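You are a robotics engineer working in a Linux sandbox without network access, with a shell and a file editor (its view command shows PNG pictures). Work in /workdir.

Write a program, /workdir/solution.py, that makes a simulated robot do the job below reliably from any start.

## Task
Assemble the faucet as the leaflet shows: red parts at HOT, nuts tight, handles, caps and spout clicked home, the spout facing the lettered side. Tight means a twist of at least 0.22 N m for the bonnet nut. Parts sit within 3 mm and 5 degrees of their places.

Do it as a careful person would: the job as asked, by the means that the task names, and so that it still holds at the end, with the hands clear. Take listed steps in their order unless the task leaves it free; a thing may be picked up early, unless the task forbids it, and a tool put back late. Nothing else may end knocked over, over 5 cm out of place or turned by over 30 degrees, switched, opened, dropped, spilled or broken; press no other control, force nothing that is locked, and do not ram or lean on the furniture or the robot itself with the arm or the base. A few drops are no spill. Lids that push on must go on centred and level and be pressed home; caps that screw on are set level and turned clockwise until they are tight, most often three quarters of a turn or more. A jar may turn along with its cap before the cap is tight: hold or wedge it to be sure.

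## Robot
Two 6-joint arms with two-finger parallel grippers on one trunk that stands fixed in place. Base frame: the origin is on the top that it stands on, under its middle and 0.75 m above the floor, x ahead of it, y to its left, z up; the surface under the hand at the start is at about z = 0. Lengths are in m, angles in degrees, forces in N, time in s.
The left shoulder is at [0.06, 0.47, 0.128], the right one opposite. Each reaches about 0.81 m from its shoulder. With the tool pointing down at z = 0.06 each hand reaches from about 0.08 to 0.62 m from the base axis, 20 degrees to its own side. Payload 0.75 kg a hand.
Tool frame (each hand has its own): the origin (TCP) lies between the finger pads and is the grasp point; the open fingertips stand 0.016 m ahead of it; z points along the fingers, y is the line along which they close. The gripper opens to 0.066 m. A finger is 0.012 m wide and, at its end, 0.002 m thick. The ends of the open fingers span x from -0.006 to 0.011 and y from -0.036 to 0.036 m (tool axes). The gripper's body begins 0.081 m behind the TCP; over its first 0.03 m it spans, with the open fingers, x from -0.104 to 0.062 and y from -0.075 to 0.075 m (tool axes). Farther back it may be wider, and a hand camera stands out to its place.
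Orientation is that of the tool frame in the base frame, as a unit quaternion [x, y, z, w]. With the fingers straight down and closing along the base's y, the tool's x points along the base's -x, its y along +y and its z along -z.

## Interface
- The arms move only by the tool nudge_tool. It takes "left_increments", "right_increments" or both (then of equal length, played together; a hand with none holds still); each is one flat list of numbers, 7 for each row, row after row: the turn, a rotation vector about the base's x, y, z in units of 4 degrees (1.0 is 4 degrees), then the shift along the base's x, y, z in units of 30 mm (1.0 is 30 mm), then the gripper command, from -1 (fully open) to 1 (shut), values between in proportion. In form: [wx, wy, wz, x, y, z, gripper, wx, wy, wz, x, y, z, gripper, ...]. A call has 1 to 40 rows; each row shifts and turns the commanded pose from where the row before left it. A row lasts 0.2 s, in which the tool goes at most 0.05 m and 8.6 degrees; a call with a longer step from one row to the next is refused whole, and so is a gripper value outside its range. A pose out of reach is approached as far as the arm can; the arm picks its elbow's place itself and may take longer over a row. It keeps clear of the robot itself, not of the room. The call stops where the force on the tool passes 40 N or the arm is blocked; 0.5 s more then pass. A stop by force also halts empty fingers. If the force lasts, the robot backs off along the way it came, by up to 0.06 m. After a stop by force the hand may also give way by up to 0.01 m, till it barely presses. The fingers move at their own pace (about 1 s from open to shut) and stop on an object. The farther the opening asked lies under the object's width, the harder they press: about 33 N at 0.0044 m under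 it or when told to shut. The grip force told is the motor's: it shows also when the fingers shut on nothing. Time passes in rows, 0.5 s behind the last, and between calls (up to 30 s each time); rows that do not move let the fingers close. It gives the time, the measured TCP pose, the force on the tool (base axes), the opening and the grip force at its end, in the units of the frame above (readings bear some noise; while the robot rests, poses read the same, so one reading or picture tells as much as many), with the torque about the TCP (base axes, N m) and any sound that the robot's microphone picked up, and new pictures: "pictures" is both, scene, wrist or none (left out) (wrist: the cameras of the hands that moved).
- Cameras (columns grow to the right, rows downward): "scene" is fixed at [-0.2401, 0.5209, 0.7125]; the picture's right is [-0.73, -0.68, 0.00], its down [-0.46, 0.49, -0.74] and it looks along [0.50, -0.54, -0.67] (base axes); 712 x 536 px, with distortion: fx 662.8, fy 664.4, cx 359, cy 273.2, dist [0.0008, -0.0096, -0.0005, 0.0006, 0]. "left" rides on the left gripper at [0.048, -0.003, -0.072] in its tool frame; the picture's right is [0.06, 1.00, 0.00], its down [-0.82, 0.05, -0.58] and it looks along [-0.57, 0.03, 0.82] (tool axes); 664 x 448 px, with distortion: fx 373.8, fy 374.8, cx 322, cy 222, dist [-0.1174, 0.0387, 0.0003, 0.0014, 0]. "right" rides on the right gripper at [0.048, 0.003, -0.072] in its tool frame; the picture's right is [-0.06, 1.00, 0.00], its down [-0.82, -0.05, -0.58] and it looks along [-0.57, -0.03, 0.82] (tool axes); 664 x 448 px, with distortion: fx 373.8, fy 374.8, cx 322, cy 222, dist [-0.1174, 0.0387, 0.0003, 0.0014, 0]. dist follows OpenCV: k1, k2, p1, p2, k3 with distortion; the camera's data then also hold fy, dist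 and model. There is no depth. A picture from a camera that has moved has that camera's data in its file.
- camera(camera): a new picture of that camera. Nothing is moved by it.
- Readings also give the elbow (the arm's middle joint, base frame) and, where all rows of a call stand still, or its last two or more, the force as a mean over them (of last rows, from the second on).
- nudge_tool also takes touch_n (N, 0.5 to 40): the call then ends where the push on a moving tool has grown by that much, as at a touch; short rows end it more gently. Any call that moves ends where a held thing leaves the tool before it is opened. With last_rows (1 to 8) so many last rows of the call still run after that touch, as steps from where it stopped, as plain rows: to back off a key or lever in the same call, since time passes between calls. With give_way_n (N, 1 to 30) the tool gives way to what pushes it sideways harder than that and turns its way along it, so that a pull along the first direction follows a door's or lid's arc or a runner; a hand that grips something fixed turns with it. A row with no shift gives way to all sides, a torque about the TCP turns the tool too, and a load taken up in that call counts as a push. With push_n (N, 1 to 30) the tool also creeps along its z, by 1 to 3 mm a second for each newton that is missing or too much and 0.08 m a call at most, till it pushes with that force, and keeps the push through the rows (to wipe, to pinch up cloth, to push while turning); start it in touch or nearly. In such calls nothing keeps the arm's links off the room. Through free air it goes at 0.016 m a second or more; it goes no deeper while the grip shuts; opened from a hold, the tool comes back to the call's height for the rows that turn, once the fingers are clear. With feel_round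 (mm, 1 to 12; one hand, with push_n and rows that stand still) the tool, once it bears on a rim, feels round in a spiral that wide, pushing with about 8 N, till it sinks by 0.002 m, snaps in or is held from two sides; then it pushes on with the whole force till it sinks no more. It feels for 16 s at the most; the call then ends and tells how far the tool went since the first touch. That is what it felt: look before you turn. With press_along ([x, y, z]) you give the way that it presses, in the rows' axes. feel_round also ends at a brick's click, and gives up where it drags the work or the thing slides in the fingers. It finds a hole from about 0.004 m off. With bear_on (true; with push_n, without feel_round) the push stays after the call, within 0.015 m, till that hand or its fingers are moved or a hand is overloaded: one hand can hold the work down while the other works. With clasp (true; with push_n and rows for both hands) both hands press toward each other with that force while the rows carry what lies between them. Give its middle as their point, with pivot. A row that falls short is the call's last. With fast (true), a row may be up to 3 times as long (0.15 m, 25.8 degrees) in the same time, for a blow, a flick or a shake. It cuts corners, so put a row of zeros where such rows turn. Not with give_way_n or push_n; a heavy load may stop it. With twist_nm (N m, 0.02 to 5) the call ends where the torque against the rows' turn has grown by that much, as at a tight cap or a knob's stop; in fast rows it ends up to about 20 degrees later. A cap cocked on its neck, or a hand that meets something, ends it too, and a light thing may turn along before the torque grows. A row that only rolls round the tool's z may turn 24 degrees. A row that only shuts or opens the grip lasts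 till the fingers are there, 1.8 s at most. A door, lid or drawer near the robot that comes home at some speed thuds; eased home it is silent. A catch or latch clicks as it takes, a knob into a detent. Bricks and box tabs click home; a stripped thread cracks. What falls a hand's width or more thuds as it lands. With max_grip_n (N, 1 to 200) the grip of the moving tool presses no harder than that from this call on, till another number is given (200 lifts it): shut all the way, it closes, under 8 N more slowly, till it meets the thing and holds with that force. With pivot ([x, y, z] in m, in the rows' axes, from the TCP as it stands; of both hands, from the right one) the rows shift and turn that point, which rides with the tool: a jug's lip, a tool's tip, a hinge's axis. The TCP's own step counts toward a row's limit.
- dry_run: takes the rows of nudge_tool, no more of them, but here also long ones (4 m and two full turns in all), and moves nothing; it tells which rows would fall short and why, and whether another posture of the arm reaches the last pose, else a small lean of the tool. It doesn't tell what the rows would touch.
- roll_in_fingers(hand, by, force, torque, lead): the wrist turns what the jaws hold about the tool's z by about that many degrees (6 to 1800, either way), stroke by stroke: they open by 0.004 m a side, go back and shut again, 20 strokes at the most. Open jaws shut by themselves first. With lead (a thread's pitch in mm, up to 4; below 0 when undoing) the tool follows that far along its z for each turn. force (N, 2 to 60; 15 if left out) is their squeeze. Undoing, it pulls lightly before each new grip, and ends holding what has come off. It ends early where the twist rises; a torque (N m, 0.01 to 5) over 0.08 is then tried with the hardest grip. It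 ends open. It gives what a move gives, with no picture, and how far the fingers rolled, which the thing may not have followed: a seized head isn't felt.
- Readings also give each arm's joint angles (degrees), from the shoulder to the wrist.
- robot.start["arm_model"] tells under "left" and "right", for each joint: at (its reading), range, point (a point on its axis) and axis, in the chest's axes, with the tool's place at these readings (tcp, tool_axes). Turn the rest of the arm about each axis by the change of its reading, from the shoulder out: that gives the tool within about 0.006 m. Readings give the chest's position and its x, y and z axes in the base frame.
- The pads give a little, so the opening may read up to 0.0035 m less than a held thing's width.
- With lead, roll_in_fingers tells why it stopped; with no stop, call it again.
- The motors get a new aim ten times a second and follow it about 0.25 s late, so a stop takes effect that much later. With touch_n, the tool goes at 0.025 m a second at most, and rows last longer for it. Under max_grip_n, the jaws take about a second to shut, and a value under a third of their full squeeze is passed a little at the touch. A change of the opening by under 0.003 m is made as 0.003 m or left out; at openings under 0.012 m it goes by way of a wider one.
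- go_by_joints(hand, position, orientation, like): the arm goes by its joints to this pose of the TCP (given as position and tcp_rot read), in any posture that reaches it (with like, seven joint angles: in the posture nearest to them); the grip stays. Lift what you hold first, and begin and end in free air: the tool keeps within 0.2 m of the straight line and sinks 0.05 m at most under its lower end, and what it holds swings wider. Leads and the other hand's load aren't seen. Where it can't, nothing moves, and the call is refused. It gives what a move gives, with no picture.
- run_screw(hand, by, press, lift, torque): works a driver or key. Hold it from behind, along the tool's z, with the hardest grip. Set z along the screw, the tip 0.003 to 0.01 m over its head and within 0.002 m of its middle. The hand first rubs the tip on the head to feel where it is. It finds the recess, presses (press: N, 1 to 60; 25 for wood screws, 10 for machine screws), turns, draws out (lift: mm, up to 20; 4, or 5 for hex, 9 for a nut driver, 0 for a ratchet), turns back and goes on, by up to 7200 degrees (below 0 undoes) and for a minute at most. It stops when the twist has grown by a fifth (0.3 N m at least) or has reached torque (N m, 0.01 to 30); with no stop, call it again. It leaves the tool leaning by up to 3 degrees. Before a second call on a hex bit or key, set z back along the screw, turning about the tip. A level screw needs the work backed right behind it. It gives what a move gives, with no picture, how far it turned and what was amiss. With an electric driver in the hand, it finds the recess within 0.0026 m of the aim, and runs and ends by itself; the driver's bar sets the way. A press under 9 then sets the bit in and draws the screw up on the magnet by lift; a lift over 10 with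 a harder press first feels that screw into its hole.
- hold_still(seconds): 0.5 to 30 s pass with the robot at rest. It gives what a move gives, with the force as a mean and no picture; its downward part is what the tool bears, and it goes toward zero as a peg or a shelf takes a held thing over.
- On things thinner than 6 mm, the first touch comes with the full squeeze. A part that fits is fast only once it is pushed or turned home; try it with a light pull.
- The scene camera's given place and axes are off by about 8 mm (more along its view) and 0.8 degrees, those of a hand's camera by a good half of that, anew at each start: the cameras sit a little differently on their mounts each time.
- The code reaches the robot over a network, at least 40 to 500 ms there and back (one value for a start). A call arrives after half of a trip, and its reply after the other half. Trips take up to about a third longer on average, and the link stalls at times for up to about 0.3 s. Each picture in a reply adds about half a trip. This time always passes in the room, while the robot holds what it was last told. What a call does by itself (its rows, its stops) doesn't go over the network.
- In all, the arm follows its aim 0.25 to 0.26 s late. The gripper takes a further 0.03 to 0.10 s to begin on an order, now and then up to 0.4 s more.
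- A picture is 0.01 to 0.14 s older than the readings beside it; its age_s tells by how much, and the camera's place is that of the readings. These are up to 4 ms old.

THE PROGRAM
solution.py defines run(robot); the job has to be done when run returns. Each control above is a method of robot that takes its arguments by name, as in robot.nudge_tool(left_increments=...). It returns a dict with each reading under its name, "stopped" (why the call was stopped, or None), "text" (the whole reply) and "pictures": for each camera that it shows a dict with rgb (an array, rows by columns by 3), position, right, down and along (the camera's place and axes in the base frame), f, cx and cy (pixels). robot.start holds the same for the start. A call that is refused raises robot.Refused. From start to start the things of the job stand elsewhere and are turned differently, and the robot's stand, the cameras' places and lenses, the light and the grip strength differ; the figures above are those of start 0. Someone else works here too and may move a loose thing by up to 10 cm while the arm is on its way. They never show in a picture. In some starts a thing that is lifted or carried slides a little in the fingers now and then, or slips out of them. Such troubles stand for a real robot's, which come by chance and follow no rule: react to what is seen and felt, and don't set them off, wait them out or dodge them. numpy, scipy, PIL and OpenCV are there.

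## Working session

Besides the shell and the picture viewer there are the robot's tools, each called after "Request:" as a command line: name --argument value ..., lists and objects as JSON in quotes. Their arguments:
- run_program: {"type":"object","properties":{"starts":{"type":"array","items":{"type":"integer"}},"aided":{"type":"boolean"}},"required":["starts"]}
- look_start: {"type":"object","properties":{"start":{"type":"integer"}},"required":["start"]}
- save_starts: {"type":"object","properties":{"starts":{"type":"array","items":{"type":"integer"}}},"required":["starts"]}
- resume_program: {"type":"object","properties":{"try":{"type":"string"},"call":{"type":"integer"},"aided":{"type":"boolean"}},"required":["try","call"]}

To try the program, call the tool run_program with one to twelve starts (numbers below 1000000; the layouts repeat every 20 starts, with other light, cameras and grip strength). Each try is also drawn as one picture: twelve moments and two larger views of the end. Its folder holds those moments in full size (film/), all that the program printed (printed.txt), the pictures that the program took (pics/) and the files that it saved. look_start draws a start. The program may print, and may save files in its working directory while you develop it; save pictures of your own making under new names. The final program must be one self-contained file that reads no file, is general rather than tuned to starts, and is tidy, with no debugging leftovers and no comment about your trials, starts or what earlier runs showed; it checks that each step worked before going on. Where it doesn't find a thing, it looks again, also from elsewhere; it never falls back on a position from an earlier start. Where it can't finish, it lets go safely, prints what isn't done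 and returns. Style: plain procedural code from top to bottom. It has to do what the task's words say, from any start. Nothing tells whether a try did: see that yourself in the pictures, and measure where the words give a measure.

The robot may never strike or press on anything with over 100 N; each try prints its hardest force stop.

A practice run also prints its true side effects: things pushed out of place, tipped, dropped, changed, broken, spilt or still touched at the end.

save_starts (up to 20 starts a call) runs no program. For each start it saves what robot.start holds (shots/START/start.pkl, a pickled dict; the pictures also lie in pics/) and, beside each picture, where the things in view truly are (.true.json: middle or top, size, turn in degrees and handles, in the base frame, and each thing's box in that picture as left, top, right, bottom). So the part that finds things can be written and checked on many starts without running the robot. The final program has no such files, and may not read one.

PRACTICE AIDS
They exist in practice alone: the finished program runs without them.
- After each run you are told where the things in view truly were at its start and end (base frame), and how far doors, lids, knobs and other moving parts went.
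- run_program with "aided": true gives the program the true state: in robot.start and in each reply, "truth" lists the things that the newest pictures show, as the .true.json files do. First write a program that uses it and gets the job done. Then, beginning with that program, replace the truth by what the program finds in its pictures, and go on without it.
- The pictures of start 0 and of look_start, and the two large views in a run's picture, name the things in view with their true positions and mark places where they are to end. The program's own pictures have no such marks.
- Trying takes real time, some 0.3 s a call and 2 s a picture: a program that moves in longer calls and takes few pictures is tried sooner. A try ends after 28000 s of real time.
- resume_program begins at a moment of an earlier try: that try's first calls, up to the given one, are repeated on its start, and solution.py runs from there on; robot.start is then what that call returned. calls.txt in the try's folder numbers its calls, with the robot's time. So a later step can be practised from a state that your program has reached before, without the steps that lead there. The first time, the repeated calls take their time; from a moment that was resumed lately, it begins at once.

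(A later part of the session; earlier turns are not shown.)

```bash
cd /workdir && cat src/10_geom.py src/20_arm.py src/30_see.py
```

```text
from types import SimpleNamespace

import cv2
import numpy as np
from scipy.spatial.transform import Rotation

MM = 0.001
UP = np.array([0.0, 0.0, 1.0])
HANDS = ("left", "right")
SIDE = {"left": 1, "right": -1}
S = SimpleNamespace()  # what the program knows about the robot and the work


class Trouble(Exception):
    """A step did not work; another attempt may mend it."""


# ---------------------------------------------------------------- geometry

def unit(v):
    v = np.asarray(v, float)
    return v / (np.linalg.norm(v, axis=-1, keepdims=True) + 1e-12)


def spin(axis, degrees):
    """Rotation matrix about an axis."""
    x, y, z = unit(axis)
    k = np.array([[0, -z, y], [z, 0, -x], [-y, x, 0]])
    a = np.radians(degrees)
    return np.eye(3) + np.sin(a) * k + (1 - np.cos(a)) * k @ k


def pose(position, rotation=np.eye(3)):
    T = np.eye(4)
    T[:3, :3], T[:3, 3] = rotation, position
    return T


def inverse(T):
    return pose(-T[:3, :3].T @ T[:3, 3], T[:3, :3].T)


def apply(T, points):
    return np.asarray(points) @ T[:3, :3].T + T[:3, 3]


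def shifted(T, offset):
    return pose(T[:3, 3] + offset, T[:3, :3])


def twist(x):
    """Pose from a shift and a rotation vector."""
    return pose(x[:3], Rotation.from_rotvec(x[3:]).as_matrix())


def difference(A, B):
    """Shift and rotation vector, in base axes, that lead from pose A to pose B."""
    return np.r_[B[:3, 3] - A[:3, 3], Rotation.from_matrix(B[:3, :3] @ A[:3, :3].T).as_rotvec()]


def nudged(T, x):
    """T shifted, and turned about its own origin, in base axes."""
    return pose(T[:3, 3] + x[:3], Rotation.from_rotvec(x[3:]).as_matrix() @ T[:3, :3])


def angle(a, b):
    return np.degrees(np.arccos(np.clip(unit(a) @ unit(b), -1, 1)))


def swing(a, b):
    """The smallest rotation that turns direction a into direction b."""
    axis = np.cross(a, b)
    if np.linalg.norm(axis) < 1e-9:
        axis = np.cross(a, [0.3, 0.9, 0.1])
    return spin(axis, angle(a, b))


def heading(v):
    return np.degrees(np.arctan2(v[1], v[0]))


def wrapped(degrees, period=360.0):
    return (degrees + period / 2) % period - period / 2


def facing(yaw, pitch=0.0):
    """Tool pointing down with its camera looking along yaw; pitch raises the fingers that way."""
    return spin(UP, yaw) @ spin([0, 1, 0], 180.0 - pitch)


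# ---------------------------------------------------------------- the arms

JOINTS = [0, 1, 3, 4, 5, 6]
LAG = np.radians([0.14, 1.0, 0.33, 0.15, 0.21, 0.14])  # how far each joint trails its command
EFFORT = np.radians([0.7, 0.6, 0.8, 1.5, 1.2, 1.5]) ** -2  # reluctance to use each joint for a fine correction
STIFFNESS = np.array([43.0, 265.0, 227.0, 10.4, 37.0, 10.4])  # N m per radian
LIMITS = np.radians([[-60, 75.5], [-100, 69], [20, 174], [-102, 102], [13, 123], [-170, 170]])
CRANK = np.arctan2(0.0595, 0.3)  # the elbow's offset from the upper arm's line
OPEN = 0.066


def load_arm(start, hand):
    """Joint axes, limits and camera mount of one arm, with an empty calibration."""
    model, chest = start["arm_model"][hand], np.array(start["chest position"])
    axes = unit(np.array(model["axis"])[JOINTS])
    tool = Rotation.from_matrix(np.array(model["tool_axes"]).T).as_matrix()
    cross = np.array([[[0, -z, y], [z, 0, -x], [-y, x, 0]] for x, y, z in axes])
    picture = start["pictures"][hand]
    camera = np.array([picture["right"], picture["down"], picture["along"]]).T
    arm = SimpleNamespace(
        zero=np.radians(model["at"])[JOINTS], limits=np.radians(model["range"])[JOINTS],
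        points=np.array(model["point"])[JOINTS] + chest, axes=axes, cross=cross, square=cross @ cross,
        tool=pose(np.array(model["tcp"]) + chest, tool), error=np.zeros(12), lead=np.zeros(6),
        opening=OPEN, held=None, grip=np.eye(4), first_grip=np.eye(4))
    arm.q = arm.zero.copy()
    arm.mount = inverse(arm.tool) @ pose(picture["position"], Rotation.from_matrix(camera).as_matrix())
    return arm


def forward(hand, q):
    """Tool pose at joint angles q, and a point on and the direction of each joint's axis."""
    arm = S.arm[hand]
    a = (q - arm.zero)[:, None, None]
    turns = np.eye(3) + np.sin(a) * arm.cross + (1 - np.cos(a)) * arm.square
    R, t = np.eye(3), np.zeros(3)
    points, axes = np.empty((6, 3)), np.empty((6, 3))
    for i in range(6):
        points[i], axes[i] = R @ arm.points[i] + t, R @ arm.axes[i]
        R = R @ turns[i]
        t = points[i] - R @ arm.points[i]
    return pose(t, R) @ arm.tool, points, axes


def jacobian(T, points, axes):
    return np.r_[np.cross(axes, T[:3, 3] - points).T, axes.T]


def tool_pose(hand, q=None):
    """Where the tool truly is when the joints read q."""
    arm = S.arm[hand]
    return forward(hand, (arm.q if q is None else q) + arm.error[:6])[0]


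def camera_mount(hand):
    arm = S.arm[hand]
    return arm.mount @ twist(arm.error[6:])


def solve_arm(hand, T, near):
    """Joint readings near the given ones that truly put the tool at T; None if there are none."""
    arm = S.arm[hand]
    q = near + arm.error[:6]
    for _ in range(25):
        F, points, axes = forward(hand, q)
        miss = difference(F, T)
        if np.abs(miss).max() < 2e-5:
            q = q - arm.error[:6]
            inside = (q > arm.limits[:, 0] + 0.05) & (q < arm.limits[:, 1] - 0.05)
            return q if inside.all() and q[2] > np.radians(20) else None
        J = jacobian(F, points, axes)
        step = np.linalg.solve(J.T @ J + 1e-5 * np.eye(6), J.T @ miss)
        q = q + step * min(1.0, 0.5 / np.abs(step).max())
    return None


def postures(hand, poses):
    """For a stack of tool poses: joint readings with the elbow up, which of them the arm can take, elbows and wrists."""
    arm = S.arm[hand]
    shoulder, sense = arm.points[1], arm.axes[0, 2]
    upper, fore, tool = np.linalg.norm(np.diff([shoulder, arm.points[2], arm.points[4], arm.tool[:3, 3]], axis=0), axis=1)
    wrist = poses[:, :3, 3] - tool * poses[:, :3, 2]
    x, y, z = (wrist - shoulder).T
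    bearing, slope, span = np.arctan2(y, x), np.arctan2(np.hypot(x, y), z), np.sqrt(x * x + y * y + z * z)
    first = slope - np.arccos(np.clip((upper ** 2 + span ** 2 - fore ** 2) / (2 * upper * span), -1, 1))
    second = slope + np.arccos(np.clip((fore ** 2 + span ** 2 - upper ** 2) / (2 * fore * span), -1, 1))
    elbow = shoulder + upper * np.c_[np.sin(first) * np.cos(bearing), np.sin(first) * np.sin(bearing), np.cos(first)]
    M = Rotation.from_euler("ZY", np.c_[bearing, second]).as_matrix().transpose(0, 2, 1) @ poses[:, :3, :3]
    q = np.c_[sense * bearing, first - CRANK, second - first + CRANK, sense * np.arctan2(M[:, 1, 2], M[:, 0, 2]),
              np.arccos(np.clip(M[:, 2, 2], -1, 1)), sense * np.arctan2(M[:, 2, 1], -M[:, 2, 0])] - arm.error[:6]
    return q, (span < 0.598) & (q > LIMITS[:, 0]).all(1) & (q < LIMITS[:, 1]).all(1), elbow, wrist


def posture(hand, T):
    """Joint readings for one tool pose; None if it is out of reach."""
    q, possible = postures(hand, T[None])[:2]
    return q[0] if possible[0] else None


def take_readings(reply):
    """Refine each arm's rounded joint angles with its finer position reading."""
    S.reply = reply
    for hand, arm in S.arm.items():
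        q = np.radians(reply[hand + "_joint angles"])[JOINTS]
        T = pose(reply[hand + "_position"], Rotation.from_quat(reply[hand + "_tcp_rot"]).as_matrix())
        F, points, axes = forward(hand, q)
        J, weight = jacobian(F, points, axes), np.array([30.0, 30.0, 30.0, 0.7, 0.7, 0.7])
        arm.q = q + np.linalg.solve(J.T * weight @ J + np.eye(6), J.T * weight @ difference(F, T))
        arm.width = reply[hand + "_grip_width"]


def grip_value(hand):
    return float(np.clip(1 - 2 * S.arm[hand].opening / OPEN, -1, 1))


def send(hand, commands, **options):
    """Run joint commands as rows; the arm's lead keeps account of how far its command lies ahead of it."""
    arm = S.arm[hand]
    command = arm.q + arm.lead
    for first in range(0, len(commands), 40):
        rows = []
        for goal in commands[first:first + 40]:
            step = difference(forward(hand, command)[0], forward(hand, goal)[0])
            rows += [*(np.degrees(step[3:]) / 4), *(step[:3] / 0.03), grip_value(hand)]
            command = goal
        reply = S.robot.nudge_tool(**{hand + "_increments": [float(x) for x in rows]}, **options)
        take_readings(reply)
        if "out of reach" in reply["text"] and not reply["stopped"]:
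            reply["stopped"] = "out of reach"
        arm.lead = np.zeros(6) if reply["stopped"] else command - arm.q
        if reply["stopped"]:
            break
    check_grip(hand)
    return reply


def check_grip(hand):
    """Notice when a part has slipped out of the fingers."""
    arm = S.arm[hand]
    part = arm.held
    if part is not None and (arm.width < 3 * MM or "left the" in (S.reply["stopped"] or "")):
        part.pose, arm.held = tool_pose(hand) @ arm.grip, None
        forget(part)
        raise Trouble("the %s slipped out of the fingers" % name_of(part))


def play(hand, path, contact=False, **options):
    """Follow a path of joint readings, each command leading its joint by the friction lag."""
    arm = S.arm[hand]
    q, lead, commands = arm.q, np.clip(arm.lead, -LAG, LAG), []
    if np.abs(arm.lead - lead).max() > np.radians(0.5):
        commands = swept(hand, q + arm.lead, q + lead)
    for goal in path:
        lead = np.clip(lead + 8 * (goal - q), -LAG, LAG)
        commands.append(goal + lead)
        q = goal
    reply = send(hand, commands, **options)
    if not contact:
        arm.lead = np.clip(arm.lead, -LAG, LAG)
        if reply["stopped"]:
            raise Trouble("the %s arm was stopped" % hand)
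    return reply


def stay(hand, rows=1, **options):
    """Keep the arm's command as it is."""
    arm = S.arm[hand]
    return send(hand, [arm.q + arm.lead] * rows, **options)


def felt(hand):
    """The force with which the tool presses down."""
    return S.reply.get(hand + "_mean force", S.reply[hand + "_contact_force"])[2]


def press_lead(hand):
    """How far each joint's command must lead it for each newton with which the tool presses down."""
    arm = S.arm[hand]
    return -jacobian(*forward(hand, arm.q + arm.error[:6]))[2] / STIFFNESS


def relax(hand):
    """Take the load off the arm where it stands."""
    arm = S.arm[hand]
    for _ in range(3):
        send(hand, swept(hand, arm.q + arm.lead, arm.q))
        if felt(hand) < 6:
            return
        arm.lead = felt(hand) * press_lead(hand)


def straight(hand, A, B, near, step=0.02, turn=5.0):
    """Joint readings along the straight line from pose A to pose B; None if it leaves the reach."""
    d = difference(A, B)
    count = int(max(1, np.ceil(np.linalg.norm(d[:3]) / step), np.ceil(np.degrees(np.linalg.norm(d[3:])) / turn)))
    path = []
    for k in range(1, count + 1):
        near = solve_arm(hand, nudged(A, d * k / count), near)
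        if near is None:
            return None
        path.append(near)
    return path


def swept(hand, start, goal):
    """Joint readings evenly spaced from start to goal, each within a row of the one before."""
    poses = [forward(hand, q)[0] for q in np.linspace(start, goal, 7)]
    steps = np.array([difference(A, B) for A, B in zip(poses, poses[1:])])
    rows = 6 * max(np.linalg.norm(steps[:, :3], axis=1).max() / 0.03, np.linalg.norm(steps[:, 3:], axis=1).max() / 0.1)
    return list(np.linspace(start, goal, int(rows) + 2)[1:])


def glide(hand, T, step=0.02, turn=5.0, **options):
    """Move the tool in a straight line to T."""
    path = straight(hand, tool_pose(hand), T, S.arm[hand].q, step, turn)
    if path is None:
        raise Trouble("a place is out of the %s arm's reach" % hand)
    return play(hand, path, **options)


def settle(hand, T, within=0.7 * MM, height=1.5 * MM, point=np.zeros(3), tries=10):
    """Correct the pose, sparing the stiff joints, until this point of the tool lies where T puts it or something is met."""
    arm = S.arm[hand]
    for _ in range(tries):
        now, joints, axes = forward(hand, arm.q + arm.error[:6])
        miss = difference(now @ pose(point), T @ pose(point))
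        if np.hypot(*miss[:2]) < within and abs(miss[2]) < height and np.linalg.norm(miss[3:]) < np.radians(1.2):
            return True
        scale = 1 / np.array([within, within, 1.5 * height, 0.025, 0.025, 0.025])
        J, miss = jacobian(now @ pose(point), joints, axes) * scale[:, None], miss * scale
        change = np.zeros(6)
        for moving in (slice(None), None):
            if moving is None:
                moving = np.abs(change) > np.radians(0.05)
            A, change = J[:, moving], np.zeros(6)
            change[moving] = np.linalg.solve(A.T @ A + np.diag(EFFORT[moving]), A.T @ miss)
        play(hand, swept(hand, arm.q, arm.q + change))
        if felt(hand) > 7:
            relax(hand)
            break
    return False


def set_fingers(hand, opening, **options):
    """Open or shut the fingers with the arm at rest."""
    arm = S.arm[hand]
    arm.opening = opening
    return stay(hand, 3, **options)


# ---------------------------------------------------------------- pictures and edges

ANY = (0.0, 0.0, 0.0)  # an edge whose colours on either side are not known
FINGER = np.array([[-1.39, -0.07, 16.36], [6.0, -0.07, 16.35], [-25.48, 6.73, -50.05],
                   [8.54, 1.85, 16.0], [16.06, 18.78, -21.79]]) * MM


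def project(view, points):
    """Pixels at which the view's camera sees points of the base frame."""
    X = (np.asarray(points) - view.camera[:3, 3]) @ view.camera[:3, :3]
    depth = np.maximum(X[..., 2], 1e-3)
    x, y = X[..., 0] / depth, X[..., 1] / depth
    k1, k2, p1, p2, k3 = view.dist
    r = np.minimum(x * x + y * y, 2.0)
    gain = 1 + r * (k1 + r * (k2 + r * k3))
    x, y = x * gain + 2 * p1 * x * y + p2 * (r + 2 * x * x), y * gain + p1 * (r + 2 * y * y) + 2 * p2 * x * y
    return np.stack([view.K[0, 0] * x + view.K[0, 2], view.K[1, 1] * y + view.K[1, 2]], -1)


def on_level(view, pixels, z):
    """Where the rays through these pixels meet the level z."""
    flat = cv2.undistortPointsIter(np.asarray(pixels, float).reshape(-1, 1, 2), view.K, view.dist,
                                   None, None, (3, 20, 1e-7)).reshape(-1, 2)
    rays = np.c_[flat, np.ones(len(flat))] @ view.camera[:3, :3].T
    return view.camera[:3, 3] + rays * ((z - view.camera[2, 3]) / np.minimum(rays[:, 2], -1e-3))[:, None]


def sample(image, pixels):
    grid = pixels.reshape(len(pixels), -1, 2).astype(np.float32)
    values = cv2.remap(image, grid[..., 0], grid[..., 1], cv2.INTER_LINEAR, borderMode=cv2.BORDER_REPLICATE)
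    return values.reshape(pixels.shape[:-1] + image.shape[2:])


def in_sight(view, pixels):
    """Which pixels lie in the picture and are not covered by the fingers or what they hold."""
    rows, columns = view.covered.shape
    u = np.clip(np.rint(pixels[..., 0]).astype(int), 0, columns - 1)
    v = np.clip(np.rint(pixels[..., 1]).astype(int), 0, rows - 1)
    return view.covered[v, u] == 0


def place_camera(view):
    """Set the view's camera pose and the fingers' outline from the present calibration."""
    view.tool = tool_pose(view.hand, view.q)
    view.camera = view.tool @ camera_mount(view.hand)
    view.covered = np.full(view.lab.shape[:2], 255, np.uint8)
    view.covered[4:-4, 4:-4] = 0
    tip, corner, inner, outer_tip, outer = FINGER
    beyond = outer + 0.45 * (outer - outer_tip)
    outline = np.array([inner + 0.3 * (inner - tip), tip, corner, outer_tip, beyond,
                        [0.021, 0.06, -0.043], [0.0, 0.06, -0.075]])
    dense = np.concatenate([np.linspace(a, b, 12) for a, b in zip(outline, np.roll(outline, -1, 0))])
    for side in (1, -1):
        pixels = project(view, apply(view.tool, (dense + [0, view.width / 2, 0]) * [1, side, 1]))
        polygon = [np.rint(np.clip(pixels, -2000, 2000)).astype(np.int32)]
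        cv2.fillPoly(view.covered, polygon, 255)
        cv2.polylines(view.covered, polygon, True, 255, 7)
    return view


def make_view(hand, picture):
    smooth = cv2.GaussianBlur(picture["rgb"].astype(np.float32) / 255, (0, 0), 0.8)
    K = np.array([[picture["f"], 0, picture["cx"]], [0, picture["fy"], picture["cy"]], [0, 0, 1]])
    arm = S.arm[hand]
    return place_camera(SimpleNamespace(hand=hand, q=arm.q.copy(), width=arm.width, K=K,
                                        dist=np.array(picture["dist"], float),
                                        lab=cv2.cvtColor(smooth, cv2.COLOR_RGB2Lab)))


def look(hand):
    """A new picture from a hand's camera, taken at rest."""
    reply = stay(hand, pictures="wrist")
    pictures = reply["pictures"] if hand in reply["pictures"] else S.robot.camera(camera=hand)["pictures"]
    return make_view(hand, pictures[hand])


def line_edge(a, b, count, outward, colour):
    """Rows of [point, tangent, outward direction, change of Lab colour going outward] along a line."""
    a, b = np.array(a, float), np.array(b, float)
    points = a + ((np.arange(count) + 0.5) / count)[:, None] * (b - a)
    return np.c_[points, np.tile([*unit(b - a), *outward, *colour], (count, 1))]


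def ring_edge(centre, radius, count, colour):
    """The same round a level circle."""
    a = np.arange(count) * 2 * np.pi / count
    out = np.c_[np.cos(a), np.sin(a), 0 * a]
    return np.c_[centre + radius * out, -out[:, 1], out[:, 0], 0 * a, out, np.tile(colour, (count, 1))]


def carried(T, edges):
    R = T[:3, :3].T
    return np.c_[apply(T, edges[:, :3]), edges[:, 3:6] @ R, edges[:, 6:9] @ R, edges[:, 9:]]


def edge_pixels(view, edges):
    """Pixels of edge points and their outward normals in the picture."""
    pixels = project(view, edges[:, :3])
    along = unit(project(view, edges[:, :3] + 1e-4 * edges[:, 3:6]) - pixels)
    normals = np.c_[-along[:, 1], along[:, 0]]
    outward = project(view, edges[:, :3] + 1e-4 * edges[:, 6:9]) - pixels
    return pixels, normals * np.where((outward * normals).sum(1) < 0, -1, 1)[:, None]


def match_edges(view, edges, reach, masked=True):
    """Look for each edge point along its normal, up to reach pixels away."""
    pixels, normals = edge_pixels(view, edges)
    rows, columns = view.covered.shape
    inside = (pixels > 4).all(1) & (pixels < [columns - 5, rows - 5]).all(1)
    seen = in_sight(view, pixels) if masked else inside
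    edges, pixels, normals = edges[seen], pixels[seen], normals[seen]
    if len(edges) == 0:
        return SimpleNamespace(points=np.zeros((0, 3)), pixels=pixels, normals=normals, weight=np.zeros(0), tried=0)
    s = np.arange(-reach - 1, reach + 1.01, 0.5)
    along = np.c_[-normals[:, 1], normals[:, 0]]
    grid = (pixels[:, None, None] + s[None, :, None, None] * normals[:, None, None]
            + np.array([-1.0, 0.0, 1.0])[None, None, :, None] * along[:, None, None])
    profile = sample(view.lab, grid).mean(2)
    change, s = profile[:, 2:] - profile[:, :-2], s[1:-1]
    colour = edges[:, None, 9:]
    strength = np.where(colour.any(2), (change * colour).sum(2), np.linalg.norm(change, axis=2))
    a, b, c = strength[:, :-2], strength[:, 1:-1], strength[:, 2:]
    merit = np.where((b >= a) & (b >= c), np.sqrt(np.maximum(b, 0)), 0) * np.exp(-0.7 * (s[1:-1] / reach) ** 2)
    k, i = merit.argmax(1), np.arange(len(edges))
    a, b, c = a[i, k], b[i, k], c[i, k]
    offset = s[k + 1] + 0.25 * (a - c) / np.minimum(a - 2 * b + c, -1e-6)
    found = pixels + np.clip(offset, -reach, reach)[:, None] * normals
    good = (merit[i, k] > 0) & (b > 1.2) & (in_sight(view, found) | (not masked))
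    return SimpleNamespace(points=edges[good, :3], pixels=found[good], normals=normals[good],
                           weight=np.minimum(b[good] / 4, 1.0), tried=len(edges))


def misfit(view, match, points, scale):
    """Distances in pixels of points from their edges, the gradients of these, and robust weights."""
    pixels = project(view, points)
    residual = ((pixels - match.pixels) * match.normals).sum(1)
    moved = project(view, points[None] + 1e-5 * np.eye(3)[:, None])
    gradient = ((moved - pixels) * match.normals).sum(2).T / 1e-5
    return residual, gradient, match.weight / (1 + (residual / scale) ** 2)
```

```bash
cd /workdir && cat src/40_body.py src/45_parts.py src/50_paths.py
```

```text
# ---------------------------------------------------------------- the faucet body and the calibration

BLOCK = np.array([55.0, 140.0, 41.8]) * MM  # half width, half length, height
PLATE = 56.5 * MM
BOSS = {"hot": np.array([0, 101.7, 75.7]) * MM, "middle": np.array([0, 0, 80.0]) * MM,
        "cold": np.array([0, -101.7, 75.7]) * MM}  # the middle of each mouth, in the body's frame
LABEL = np.array([[-51.0, 71.6], [-31.8, 71.6], [-31.8, 131.8], [-51.0, 131.8]]) * MM
ARM_DOUBT = np.r_[np.radians([1.5, 0.8, 0.8, 4.0, 2.0, 2.0]), [4 * MM] * 3, np.radians([0.45] * 3)]


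def turned_to(eye, edge, side):
    """The points of an edge whose outer side is turned to the eye (1) or away from it (-1)."""
    return edge[side * (unit(eye - edge[:, :3]) * edge[:, 6:9]).sum(1) > 0.03]


def landmarks(eye):
    """Edges of the labels, the open bosses and the parts fixed on the others, and the eye, in the body's frame."""
    edges = []
    for side, colour in ((1, (0, -0.8, 0.6)), (-1, (0, 0, 1))):
        corners = np.c_[LABEL * [1, side], [BLOCK[2]] * 4]
        for a, b in zip(corners, np.roll(corners, -1, 0)):
            count = int(np.linalg.norm(b - a) / (3.5 * MM))
            edges.append(line_edge(a, b, count, unit(a + b - 2 * corners.mean(0)), colour))
    for name, mouth in BOSS.items():
        outer, bore, lip, depth = np.array((13.93, 9.3, 10.43, 1.4) if name == "middle" else (14.35, 10.39, 11.35, 1.2)) * MM
        stack = sorted((part for part in S.parts if part.boss == name and part.kind != "sleeve"), key=lambda part: SEAT[part.kind])
        if not stack:
            edges += [turned_to(eye, ring_edge(mouth, outer, 32, (0, 0, -1)), -1),
                      turned_to(eye, ring_edge(mouth - depth * UP, bore, 32, (0.7, 0, 0.7)), -1),
                      turned_to(eye, ring_edge(mouth, lip, 32, (0.7, 0, 0.7)), 1)]
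        covers = [SEAT[part.kind] + STACKS[part.kind][-1][2] for part in stack if part.kind in ("nut", "bell")]
        for part in [part for part in stack if part.kind in ("valve", "handle", "cap", "spout")][-1:]:
            if part.done and part.kind != "spout":
                T = inverse(S.body) @ seat_pose(part.kind, name)
                own = carried(T, part_edges(part.kind, part.colour, apply(inverse(T), eye)))
                edges.append(own[(own[:, 2] > max([76.5, *covers]) * MM) & (np.linalg.norm(own[:, :2] - mouth[:2], axis=1) < 0.011)])
    return np.concatenate(edges)


def body_edges(eye):
    """Edges of the body that show from this point, both in the body's frame."""
    edges = []
    for side in (1, -1):
        x, y, z = (BLOCK - 0.5 * MM) * [side, side, 1]
        edges += [line_edge((x, -0.13, z), (x, 0.13, z), 40, (side, 0, 0), (0.8, -0.6, 0)),
                  line_edge((-0.048, y, z), (0.048, y, z), 16, (0, side, 0), (0.8, -0.6, 0)),
                  line_edge((side * 0.0275, -0.075, PLATE), (side * 0.0275, 0.075, PLATE), 30, (side, 0, 0), (0, 0.7, 0.7))]
    return np.r_[landmarks(eye), turned_to(eye, np.concatenate(edges), -1)]


def match_body(view, body, reach):
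    """Body edges found in the view, with their points in the body's frame."""
    edges = body_edges(apply(inverse(body), view.camera[:3, 3]))
    match = match_edges(view, carried(body, edges), reach)
    match.points = apply(inverse(body), match.points)
    return match


def match_fingers(view, reach):
    """Finger edges found in the view, with their points in the tool's frame."""
    edges = []
    for side in (1, -1):
        tip, corner, inner, outer_tip, outer = (FINGER + [0, view.width / 2, 0]) * [1, side, 1]
        edges += [line_edge(tip + 0.15 * (corner - tip), corner + 0.15 * (tip - corner), 8, (0, -side, 0), (1, 0, 0)),
                  line_edge(tip + 0.05 * (inner - tip), inner, 24, (0, -side, 0), (1, 0, 0)),
                  line_edge(outer_tip + 0.05 * (outer - outer_tip), outer, 24, (0.8, 0.6 * side, 0.3), (1, 0, 0))]
    match = match_edges(view, carried(view.tool, np.concatenate(edges)), reach, masked=False)
    match.points = apply(inverse(view.tool), match.points)
    return match


def label_guess(view):
    """A rough pose of the body from the HOT and COLD labels in a view; None if neither shows whole."""
    a, b = view.lab[..., 1], view.lab[..., 2]
    found = []
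    for side, mask in ((1, (a > 26) & (a > 1.15 * b)), (-1, b < -14)):
        mask = cv2.morphologyEx(mask.astype(np.uint8), cv2.MORPH_CLOSE, np.ones((3, 3), np.uint8))
        for contour in cv2.findContours(mask, cv2.RETR_EXTERNAL, cv2.CHAIN_APPROX_NONE)[0]:
            if cv2.contourArea(contour) < 200:
                continue
            outline = (on_level(view, contour[:, 0], BLOCK[2])[:, :2] / MM).astype(np.float32)
            centre, (short, long), yaw = cv2.minAreaRect(outline)
            if short > long:
                short, long, yaw = long, short, yaw + 90
            filled = cv2.contourArea(cv2.convexHull(outline)) / (short * long + 1e-9)
            if 52 < long < 72 and 15 < short < 25 and filled > 0.88:
                found.append((side, np.array(centre) * MM, wrapped(yaw, 180)))
    if not found:
        return None
    R = spin(UP, np.median([yaw for _, _, yaw in found]))
    origins = [centre - R[:2, :2] @ (LABEL.mean(0) * [1, side]) for side, centre, _ in found]
    return pose([*np.median(origins, 0), 0.0], R)


def fit_body(view, body, reaches, doubt=(0.02, 0.02, 0.02, 0.1, 0.1, 0.1)):
    """Fit the body to one view; gives the last match, its good share and the pose."""
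    start, doubt = body, np.array(doubt)
    for reach in reaches:
        match = match_body(view, body, reach)
        for _ in range(4):
            points = apply(body, match.points)
            r, g, w = misfit(view, match, points, max(0.6, reach / 5))
            J = np.c_[g, np.cross(points - body[:3, 3], g)]
            step = np.linalg.solve(J.T * w @ J + np.diag(doubt ** -2), J.T * w @ r + difference(start, body) / doubt ** 2)
            body = nudged(body, -step)
    return match, (np.abs(r) < 1.0).sum() / max(match.tried, 1), body


def adjust():
    """Solve for joint offsets, camera mounts and the body's place from all edges matched so far."""
    for scale in (30, 10, 4, 2, 1, 0.7, 0.7):
        H, g = np.zeros((27, 27)), np.zeros(27)
        for k, hand in enumerate(HANDS):
            own = slice(12 * k, 12 * k + 12)
            H[own, own] += np.diag(ARM_DOUBT ** -2)
            g[own] += S.arm[hand].error / ARM_DOUBT ** 2
        H[24:, 24:] += np.eye(3)
        for view in S.calibration:
            first = 12 * HANDS.index(view.hand)
            tool, joints, axes = forward(view.hand, view.q + S.arm[view.hand].error[:6])
            view.camera = tool @ camera_mount(view.hand)
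            for match, frame in ((view.body, S.body), (view.fingers, tool)):
                if match is None:
                    continue
                points = apply(frame, match.points)
                r, d, w = misfit(view, match, points, scale)
                J = np.zeros((len(r), 27))
                lever = np.cross(points - view.camera[:3, 3], d)
                J[:, first + 6:first + 12] = -np.c_[d @ view.camera[:3, :3], lever @ view.camera[:3, :3]]
                if frame is S.body:
                    J[:, first:first + 6] = -(np.cross(axes[:, None], points[None] - joints[:, None]) * d).sum(2).T
                    J[:, 24:] = np.c_[d[:, :2], np.cross(points - frame[:3, 3], d)[:, 2]]
                H += 0.2 * J.T * w @ J
                g += 0.2 * J.T * w @ r
        step = -np.linalg.solve(H, g)
        for k, hand in enumerate(HANDS):
            S.arm[hand].error += step[12 * k:12 * k + 12]
        S.body = nudged(S.body, np.r_[step[24:26], 0, 0, 0, step[26]])


def calibrate_fingers(view):
    """Place the hand's camera on its mount from the outline of the empty fingers."""
    view.body = None
    S.calibration.append(view)
    for reach in (45, 30, 15, 8, 4):
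        view.fingers = match_fingers(view, reach)
        adjust()
        place_camera(view)


def calibrate_body(view):
    """Add a view of the body to the calibration if its edges can be matched."""
    guesses = [guess for guess in (label_guess(view), S.body if S.body_seen else None) if guess is not None]
    fits = [fit_body(view, guess, (14, 10, 7, 5, 3, 3)) + (guess,) for guess in guesses]
    if not fits:
        return False
    match, share, _, guess = max(fits, key=lambda fit: fit[1])
    if share < 0.6 or len(match.points) < 70:
        return False
    if not S.body_seen:
        S.body, S.body_seen = guess, True
    view.body, view.fingers = match, match_fingers(view, 4)
    S.calibration.append(view)
    adjust()
    return True


def refine_calibration():
    """Match all calibration views anew from the joint solution and solve again."""
    for reach in (5, 3):
        for view in S.calibration:
            place_camera(view)
            view.fingers = match_fingers(view, reach)
            if view.body is not None:
                view.body = match_body(view, S.body, reach)
        adjust()


# ---------------------------------------------------------------- the parts

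# A part's frame has its origin in the middle of its foot and z along its axis. Sizes are in mm.
TINT = {"red": (0, -0.95, -0.25), "blue": (0.1, 0, 1), "brass": (0, 0, -1), "chrome": ANY}
KNOB = [(4, 10), (3.7, 17), (6.1, 23.6), (5.9, 25.8), (2.9, 27.8)]
KNOB_HEIGHT = 12.3
SHAPES = {  # turned pieces: material, then (radius, height) from the foot up; a third number marks a crease
    "valve": [("paint", [(8.9, 0), (9.9, 0.9), (9.9, 21.8), (6.7, 21.8), (6.7, 35.8), (5.9, 36.6)]),
              ("brass", [(3.7, 36.6), (3.7, 53.1), (3.1, 53.8)])],
    "nut": [("brass", [(18.7, 0), (18.7, 15.3), (18.2, 16, 1)])],
    "bell": [("chrome", [(24.6, 0), (24.5, 2), (23.6, 3.5), (23.4, 23), (22.2, 26.8), (12.9, 35, 1)])],
    "sleeve": [("chrome", [(21.2, 0), (21.4, 3, 1), (20.2, 4), (20.2, 23, 1), (19.5, 24)])],
    "handle": [("chrome", [(10, 0), (10.2, 20.4, 1)]), ("brass", [(4.7, 20.4), (4.7, 25.2), (4, 26)])],
    "cap": [("paint", [(10.3, 0), (10.2, 10.6), (7.9, 12.4), (4, 13.7)])],
    "spout": [("chrome", [(18, 21.5), (18, 27, 1), (14, 31, 1), (8, 31), (8, 131)])]}
HOLES = {"nut": [(7.3, 16), (14.5, 0)], "bell": [(7.5, 35), (22, 0)], "sleeve": [(14.3, 24), (14.5, 0)],
         "cap": [(5.6, 0)]}  # radius and height of the dark openings
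STACKS = {"valve": [(10, 0, 22), (6.7, 22, 37), (4, 37, 54)], "nut": [(19, 0, 16)], "bell": [(24.5, 0, 35)],
          "sleeve": [(21, 0, 24)], "handle": [(28, 0, 18.5), (5, 18.5, 26)], "cap": [(10.5, 0, 14)], "spout": [(18, 0, 31)]}
SPOUT = [50.0, 131.0, 119.0, 8.0]
AERATOR = [(10.5, 103.5), (10.5, 119.5)]


def spout_line():
    bend, top, outlet, _ = SPOUT
    a = np.radians(np.arange(0, 181, 15))
    return np.r_[[[0, 0, 0]], np.c_[bend - bend * np.cos(a), 0 * a, top + bend * np.sin(a)], [[2 * bend, 0, outlet]]] * MM


def new_part(kind, T, colour=None):
    return SimpleNamespace(kind=kind, colour=colour, pose=T, boss=None, hand=None, clicked=False, done=False)


def turned(T, material, profile, ends=True):
    """A solid of revolution about the z of pose T, with sample points on its rims and flanks."""
    rz = np.array([vertex[:2] for vertex in profile], float) * MM
    along = unit(np.diff(np.r_[[[0, rz[0, 1]]], rz, [[0, rz[-1, 1]]]], axis=0))
    normals = np.c_[along[:, 1], -along[:, 0]]
    rims, flanks = [np.zeros((0, 11))], [np.zeros((0, 5))]
    for i, (r, z) in enumerate(rz):
        (r1, z1), (r2, z2) = normals[i], normals[i + 1]
        if r1 * z2 - z1 * r2 > 0 and ends:
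            a = np.linspace(0, 2 * np.pi, int(10 + 1.7 * r / MM), endpoint=False)
            rims.append(np.c_[np.cos(a), np.sin(a), np.tile([r, z, r1, z1, r2, z2, len(profile[i]) > 2, i, 0], (len(a), 1))])
        if i and z - rz[i - 1, 1] > 1.5 * MM:
            count = int(np.ceil(np.linalg.norm(rz[i] - rz[i - 1]) / (3.5 * MM)))
            share = (np.arange(count)[:, None] + 0.5) / count
            flanks.append(np.c_[rz[i - 1] + share * (rz[i] - rz[i - 1]), np.tile(normals[i], (count, 1)), i - 1 + share])
    return SimpleNamespace(pose=T, back=inverse(T), material=material, rz=rz,
                           rims=np.concatenate(rims), flanks=np.concatenate(flanks))


def build_shapes():
    """The turned pieces of each kind of part."""
    shapes = {kind: [turned(np.eye(4), *piece) for piece in pieces] for kind, pieces in SHAPES.items()}
    for yaw in range(0, 360, 90):
        T = pose(KNOB_HEIGHT * MM * UP, spin(UP, yaw) @ spin([0, 1, 0], 90))
        shapes["handle"].append(turned(T, "chrome", KNOB))
    shapes["spout"].append(turned(pose([2 * SPOUT[0] * MM, 0, 0]), "chrome", AERATOR))
    line = spout_line()[1:]
    for a, b in zip(line, line[1:]):
        profile = [(SPOUT[3], 0), (SPOUT[3], np.linalg.norm(b - a) / MM)]
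        shapes["spout"].append(turned(pose(a, swing(UP, b - a)), "chrome", profile, ends=False))
    return shapes


def piece_edges(piece, eye, colour):
    """Outline and creases of a turned piece as seen from the eye, all in the piece's frame."""
    c, s, r, z, r1, z1, r2, z2, crease = piece.rims.T[:9]
    out, up = c * eye[0] + s * eye[1] - r, eye[2] - z
    first, second = r1 * out + z1 * up > 0, r2 * out + z2 * up > 0
    rims = np.c_[r * c, r * s, z, -s, c, 0 * c, (r1 + r2) * c, (r1 + r2) * s, z1 + z2, np.outer(first != second, colour)]
    edges = [rims[(first != second) | (first & (crease > 0))]]
    r, z, nr, nz = piece.flanks.T[:4]
    cosine = (r - nz * (eye[2] - z) / nr) / (np.hypot(eye[0], eye[1]) + 1e-9)
    r, z, nr, nz, cosine = (x[np.abs(cosine) < 0.95] for x in (r, z, nr, nz, cosine))
    for side in (1, -1):
        a = np.arctan2(eye[1], eye[0]) + side * np.arccos(cosine)
        c, s = np.cos(a), np.sin(a)
        edges.append(np.c_[r * c, r * s, z, -nz * c, -nz * s, nr, nr * c, nr * s, nz, np.tile(colour, (len(r), 1))])
    return np.concatenate(edges)


def part_edges(kind, colour, eye):
    """The edges of a part that show from the eye, both in the part's frame."""
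    edges = []
    for piece in S.shapes[kind]:
        tint = TINT[colour if piece.material == "paint" else piece.material]
        edges.append(carried(piece.pose, piece_edges(piece, apply(piece.back, eye), tint)))
    for radius, height in HOLES.get(kind, []):
        if unit(eye - height * MM * UP)[2] * (1 if height else -1) > 0.2:
            edges.append(ring_edge(height * MM * UP, radius * MM, int(10 + 1.7 * radius), (0.8, 0, 0)))
    edges = np.concatenate(edges)
    rays = edges[:, None, :3] + unit(eye - edges[:, :3])[:, None] * (np.geomspace(1.5, 45, 14) * MM)[:, None]
    hidden = np.zeros(len(edges), bool)
    for piece in S.shapes[kind][:6]:
        x, y, z = apply(piece.back, rays).T
        hidden |= (np.hypot(x, y) < np.interp(z, piece.rz[:, 1], piece.rz[:, 0], 0, 0) - 0.3 * MM).any(0)
    return edges[~hidden]


def match_part(view, part, reach):
    """The part's edges found in the view, with their points in the part's frame."""
    back = inverse(part.pose)
    edges = part_edges(part.kind, part.colour, apply(back, view.camera[:3, 3]))
    match = match_edges(view, carried(part.pose, edges), reach)
    match.points = apply(back, match.points)
    return match


def fit_part(part, views, reaches, doubt):
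    """Move the part onto its edges in the views; doubt is how far it may shift and turn, in base axes."""
    start, stiffness = part.pose, np.asarray(doubt, float) ** -2
    for reach in reaches:
        matches = [match_part(view, part, reach) for view in views]
        for _ in range(3):
            H, g = np.diag(stiffness), stiffness * difference(start, part.pose)
            good = 0
            for view, match in zip(views, matches):
                points = apply(part.pose, match.points)
                r, d, w = misfit(view, match, points, max(0.7, reach / 4))
                J = np.c_[d, np.cross(points - part.pose[:3, 3], d)]
                H, g, good = H + 0.3 * J.T * w @ J, g + 0.3 * J.T * w @ r, good + (match.weight * (np.abs(r) < 1)).sum()
            part.pose = nudged(part.pose, -np.linalg.solve(H, g))
    tried = sum(match.tried for match in matches)
    part.evidence, part.tried = good - 0.35 * tried, tried
    return good / max(tried, 1)


# ---------------------------------------------------------------- clearance and routes

FINGER_BALLS = np.array([[-2, 1, 13, 3], [7, 1, 13, 3], [-3, 3, 4, 4], [3, 3, 4, 4], [9, 3, 4, 4], [-6, 6, -7, 7],
                         [11, 6, -7, 7], [-10, 11, -22, 10], [14, 11, -22, 10], [-13, 16, -40, 13],
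                         [16, 16, -40, 13], [1, 16, -58, 18]]) * MM  # x, y beyond the pad, z, radius
PALM_BALLS = np.array([[x, y, -82, 19] for x in (-13, 9) for y in (-61, -37, -12, 12, 37, 61)]
                      + [[x, y, z, 21] for x, z in ((-97, -112), (-75, -118)) for y in (-9, 9)]
                      + [[50, 0, -78, 15], [-45, 0, -115, 24], [-12, 0, -112, 28], [0, 0, -150, 40],
                         [0, 0, -195, 38]]) * MM
ELBOW_OUT = 0.075  # how far an elbow may lean out beyond its shoulder, where a wall may be


def solid(T, half, corner=0.0):
    """A box with these half sizes whose upright corners are rounded."""
    return np.r_[T[:3, :3].ravel(), T[:3, 3], half, corner]


def rod(a, b, radius):
    a, b = np.asarray(a, float), np.asarray(b, float)
    return solid(pose((a + b) / 2, swing(UP, b - a)), [radius, radius, np.linalg.norm(b - a) / 2], radius)


def gaps(solids, balls):
    """Distance of each ball from the nearest solid."""
    R, corner = solids[:, :9].reshape(-1, 3, 3), solids[:, 15]
    local = np.abs(balls[:, :3] @ R - solids[:, None, 9:12] @ R) - solids[:, None, 12:15]
    x, y, z = local[..., 0] + corner[:, None], local[..., 1] + corner[:, None], local[..., 2]
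    flat = np.hypot(np.maximum(x, 0), np.maximum(y, 0)) + np.minimum(np.maximum(x, y), 0) - corner[:, None]
    return (np.hypot(np.maximum(flat, 0), np.maximum(z, 0)) + np.minimum(np.maximum(flat, z), 0)).min(0) - balls[:, 3]


def part_solids(part):
    solids = [rod(*apply(part.pose, np.outer([low, high], UP) * MM), radius * MM) for radius, low, high in STACKS[part.kind]]
    if part.kind == "spout":
        line = apply(part.pose, spout_line())
        solids += [rod(a, b, 11 * MM) for a, b in zip(line, line[1:])]
    return solids


def part_balls(kind):
    if kind == "spout":
        line = spout_line()
        return np.array([[*p, 0.015] for a, b in zip(line, line[1:]) for p in np.linspace(a, b, 5)])
    return np.array([[0, 0, (low + high) / 2, np.hypot(radius, (high - low) / 2)] for radius, low, high in STACKS[kind]]) * MM


def obstacles(hand=None, without=()):
    """Solids for all that stands on the table, and for the other arm if a hand is named."""
    solids = [solid(S.body @ pose(BLOCK[2] / 2 * UP), BLOCK * [1, 1, 0.5]),
              solid(S.body @ pose(PLATE / 2 * UP), [0.029, 0.132, PLATE / 2], 0.027),
              rod([0, 0, 0], [0, 0, 0.09], 0.05), rod([0, 0, 0], [0, 0, 0.6], 0.03)]
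    solids += [rod(*apply(S.body, [mouth * [1, 1, 0], mouth]), 0.0145) for mouth in BOSS.values()]
    for name, arm in S.arm.items():
        foot = arm.points[0] * [1, 1, 0]
        solids += [rod(foot, foot + 0.02 * UP, 0.105), rod(foot, foot + 0.15 * UP, 0.1)]
        if hand not in (None, name):
            T, joints, _ = forward(name, arm.q + arm.error[:6])
            solids += [rod(joints[1], joints[2], 0.05), rod(joints[2], joints[4], 0.05),
                       solid(T @ pose([-0.025, 0, -0.11]), [0.095, 0.08, 0.13], 0.04)]
    for part in S.parts:
        if part.hand is None and not any(part is other for other in without):
            solids += part_solids(part)
    return np.array(solids + S.scenery)


def hand_balls(opening):
    fingers = FINGER_BALLS + [0, opening / 2, 0, 0]
    return np.r_[fingers, fingers * [1, -1, 1, 1], PALM_BALLS]


def moved_balls(T, balls):
    return np.c_[apply(T, balls[:, :3]), balls[:, 3]]


def clearance(hand, q, solids):
    """The least distance of the arm, and of what it holds, from the solids and the table."""
    arm = S.arm[hand]
    own = hand_balls(max(arm.width, 0.0))
    if arm.held is not None:
        own = np.r_[own, moved_balls(arm.grip, part_balls(arm.held.kind))]
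    T, joints, _ = forward(hand, q + arm.error[:6])
    balls = np.r_[moved_balls(T, own), np.c_[np.linspace(joints[2], joints[4], 7), [0.045] * 7]]
    elbow = ELBOW_OUT + 0.02 - SIDE[hand] * (joints[2, 1] - joints[1, 1])
    return min(gaps(solids, balls).min(), (balls[:, 2] - balls[:, 3]).min() - 0.008, elbow)


def raised(hand, q, height, drift):
    """Joint readings with the tool lifted to this height and shifted by the drift, drawn in as far as the reach requires."""
    T = tool_pose(hand, q)
    if height < T[2, 3] + 0.01:
        return q
    T = shifted(T, [*drift, height - T[2, 3]])
    out = T[:3, 3] - 0.2 * T[:3, 2] - S.arm[hand].points[1]
    excess = np.hypot(*out[:2]) - np.sqrt(max(0.585 ** 2 - out[2] ** 2, 0.01))
    high = posture(hand, shifted(T, -max(excess, 0.0) * unit(out * [1, 1, 0])))
    return q if high is None or np.abs(high - q).max() > np.pi / 2 else high


def ways(hand, goal, drifts):
    """Paths of joint readings to the goal, each higher than the one before."""
    start = S.arm[hand].q
    far = np.linalg.norm(tool_pose(hand)[:2, 3] - tool_pose(hand, goal)[:2, 3]) > 0.09
    for height in (0.0, 0.1, 0.14, 0.18, 0.22, 0.26, 0.3)[int(far):]:
        first, last = raised(hand, start, height, drifts[0]), raised(hand, goal, height, drifts[1])
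        for stops in ([first, last], [first, rest_posture(hand), last])[:1 + (height > 0.25)]:
            legs = [swept(hand, a, b) + [b] for a, b in zip([start] + stops, stops + [goal]) if np.abs(a - b).max() > 1e-6]
            yield sum(legs, [])[:-1] or [goal]


def route(hand, goal):
    """A path to the goal that comes near things only at its ends; None if there is none."""
    solids, ends = obstacles(hand), (S.arm[hand].q, goal)
    rooms = np.array([clearance(hand, q, solids) for q in ends]) - 0.002
    points = np.array([tool_pose(hand, q)[:3, 3] for q in ends])
    for drifts in [np.zeros((2, 2)), *np.random.default_rng(0).uniform(-0.1, 0.1, (10, 2, 2))]:
        passable = []
        for path in ways(hand, goal, drifts):
            room = np.array([clearance(hand, q, solids) for q in path])
            away = np.linalg.norm(np.array([tool_pose(hand, q)[None, :3, 3] for q in path]) - points, axis=2)
            lack = (np.minimum((rooms + 0.4 * away).min(1), 0.03) - room).max()
            if lack <= 0:
                return path
            if room.min() > min(*rooms, 0.006):
                passable.append((lack + 2e-4 * len(path), path))
        if passable:
            return min(passable, key=lambda way: way[0])[1]
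    return None


def travel(hand, T):
    """Bring the tool to T through free air."""
    goal = posture(hand, T)
    path = None if goal is None else route(hand, goal)
    if path is None:
        raise Trouble("the %s arm has no free way" % hand)
    play(hand, path)


def rest_pose(hand):
    return pose([0.33, 0.35 * SIDE[hand], 0.3], facing(0))


def rest_posture(hand):
    return posture(hand, rest_pose(hand))


def park(hand):
    if np.linalg.norm(tool_pose(hand)[:3, 3] - rest_pose(hand)[:3, 3]) > 0.04:
        travel(hand, rest_pose(hand))


def view_pose(hand, target, yaw, pitch, distance, off=20.0):
    """Tool pose from which the camera sees the target that far away, off degrees from the fingers' line."""
    R = facing(yaw, pitch)
    return pose(target - R @ (S.arm[hand].mount[:3, 3] + distance * spin([0, -1, 0], off)[:, 2]), R)


def free_posture(hand, T, solids, room=0.02):
    """Joint readings for T if the arm has that much room there, else None."""
    q = posture(hand, T)
    return q if q is not None and clearance(hand, q, solids) >= room else None


def look_at(hand, target, yaw, distance, pitch=0.0, turns=(0, 25, -25, 50, -50)):
    """A picture of the target from about this direction; None if the arm has no room for one."""
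    solids = obstacles(hand)
    for turn in turns:
        for lean in (0, 10, -10, 20, -20, 30, -30, 40):
            T = view_pose(hand, target, yaw + turn, pitch + lean, distance)
            goal = free_posture(hand, T, solids, 0.015)
            if goal is not None and route(hand, goal) is not None:
                travel(hand, T)
                return look(hand)
    return None
```

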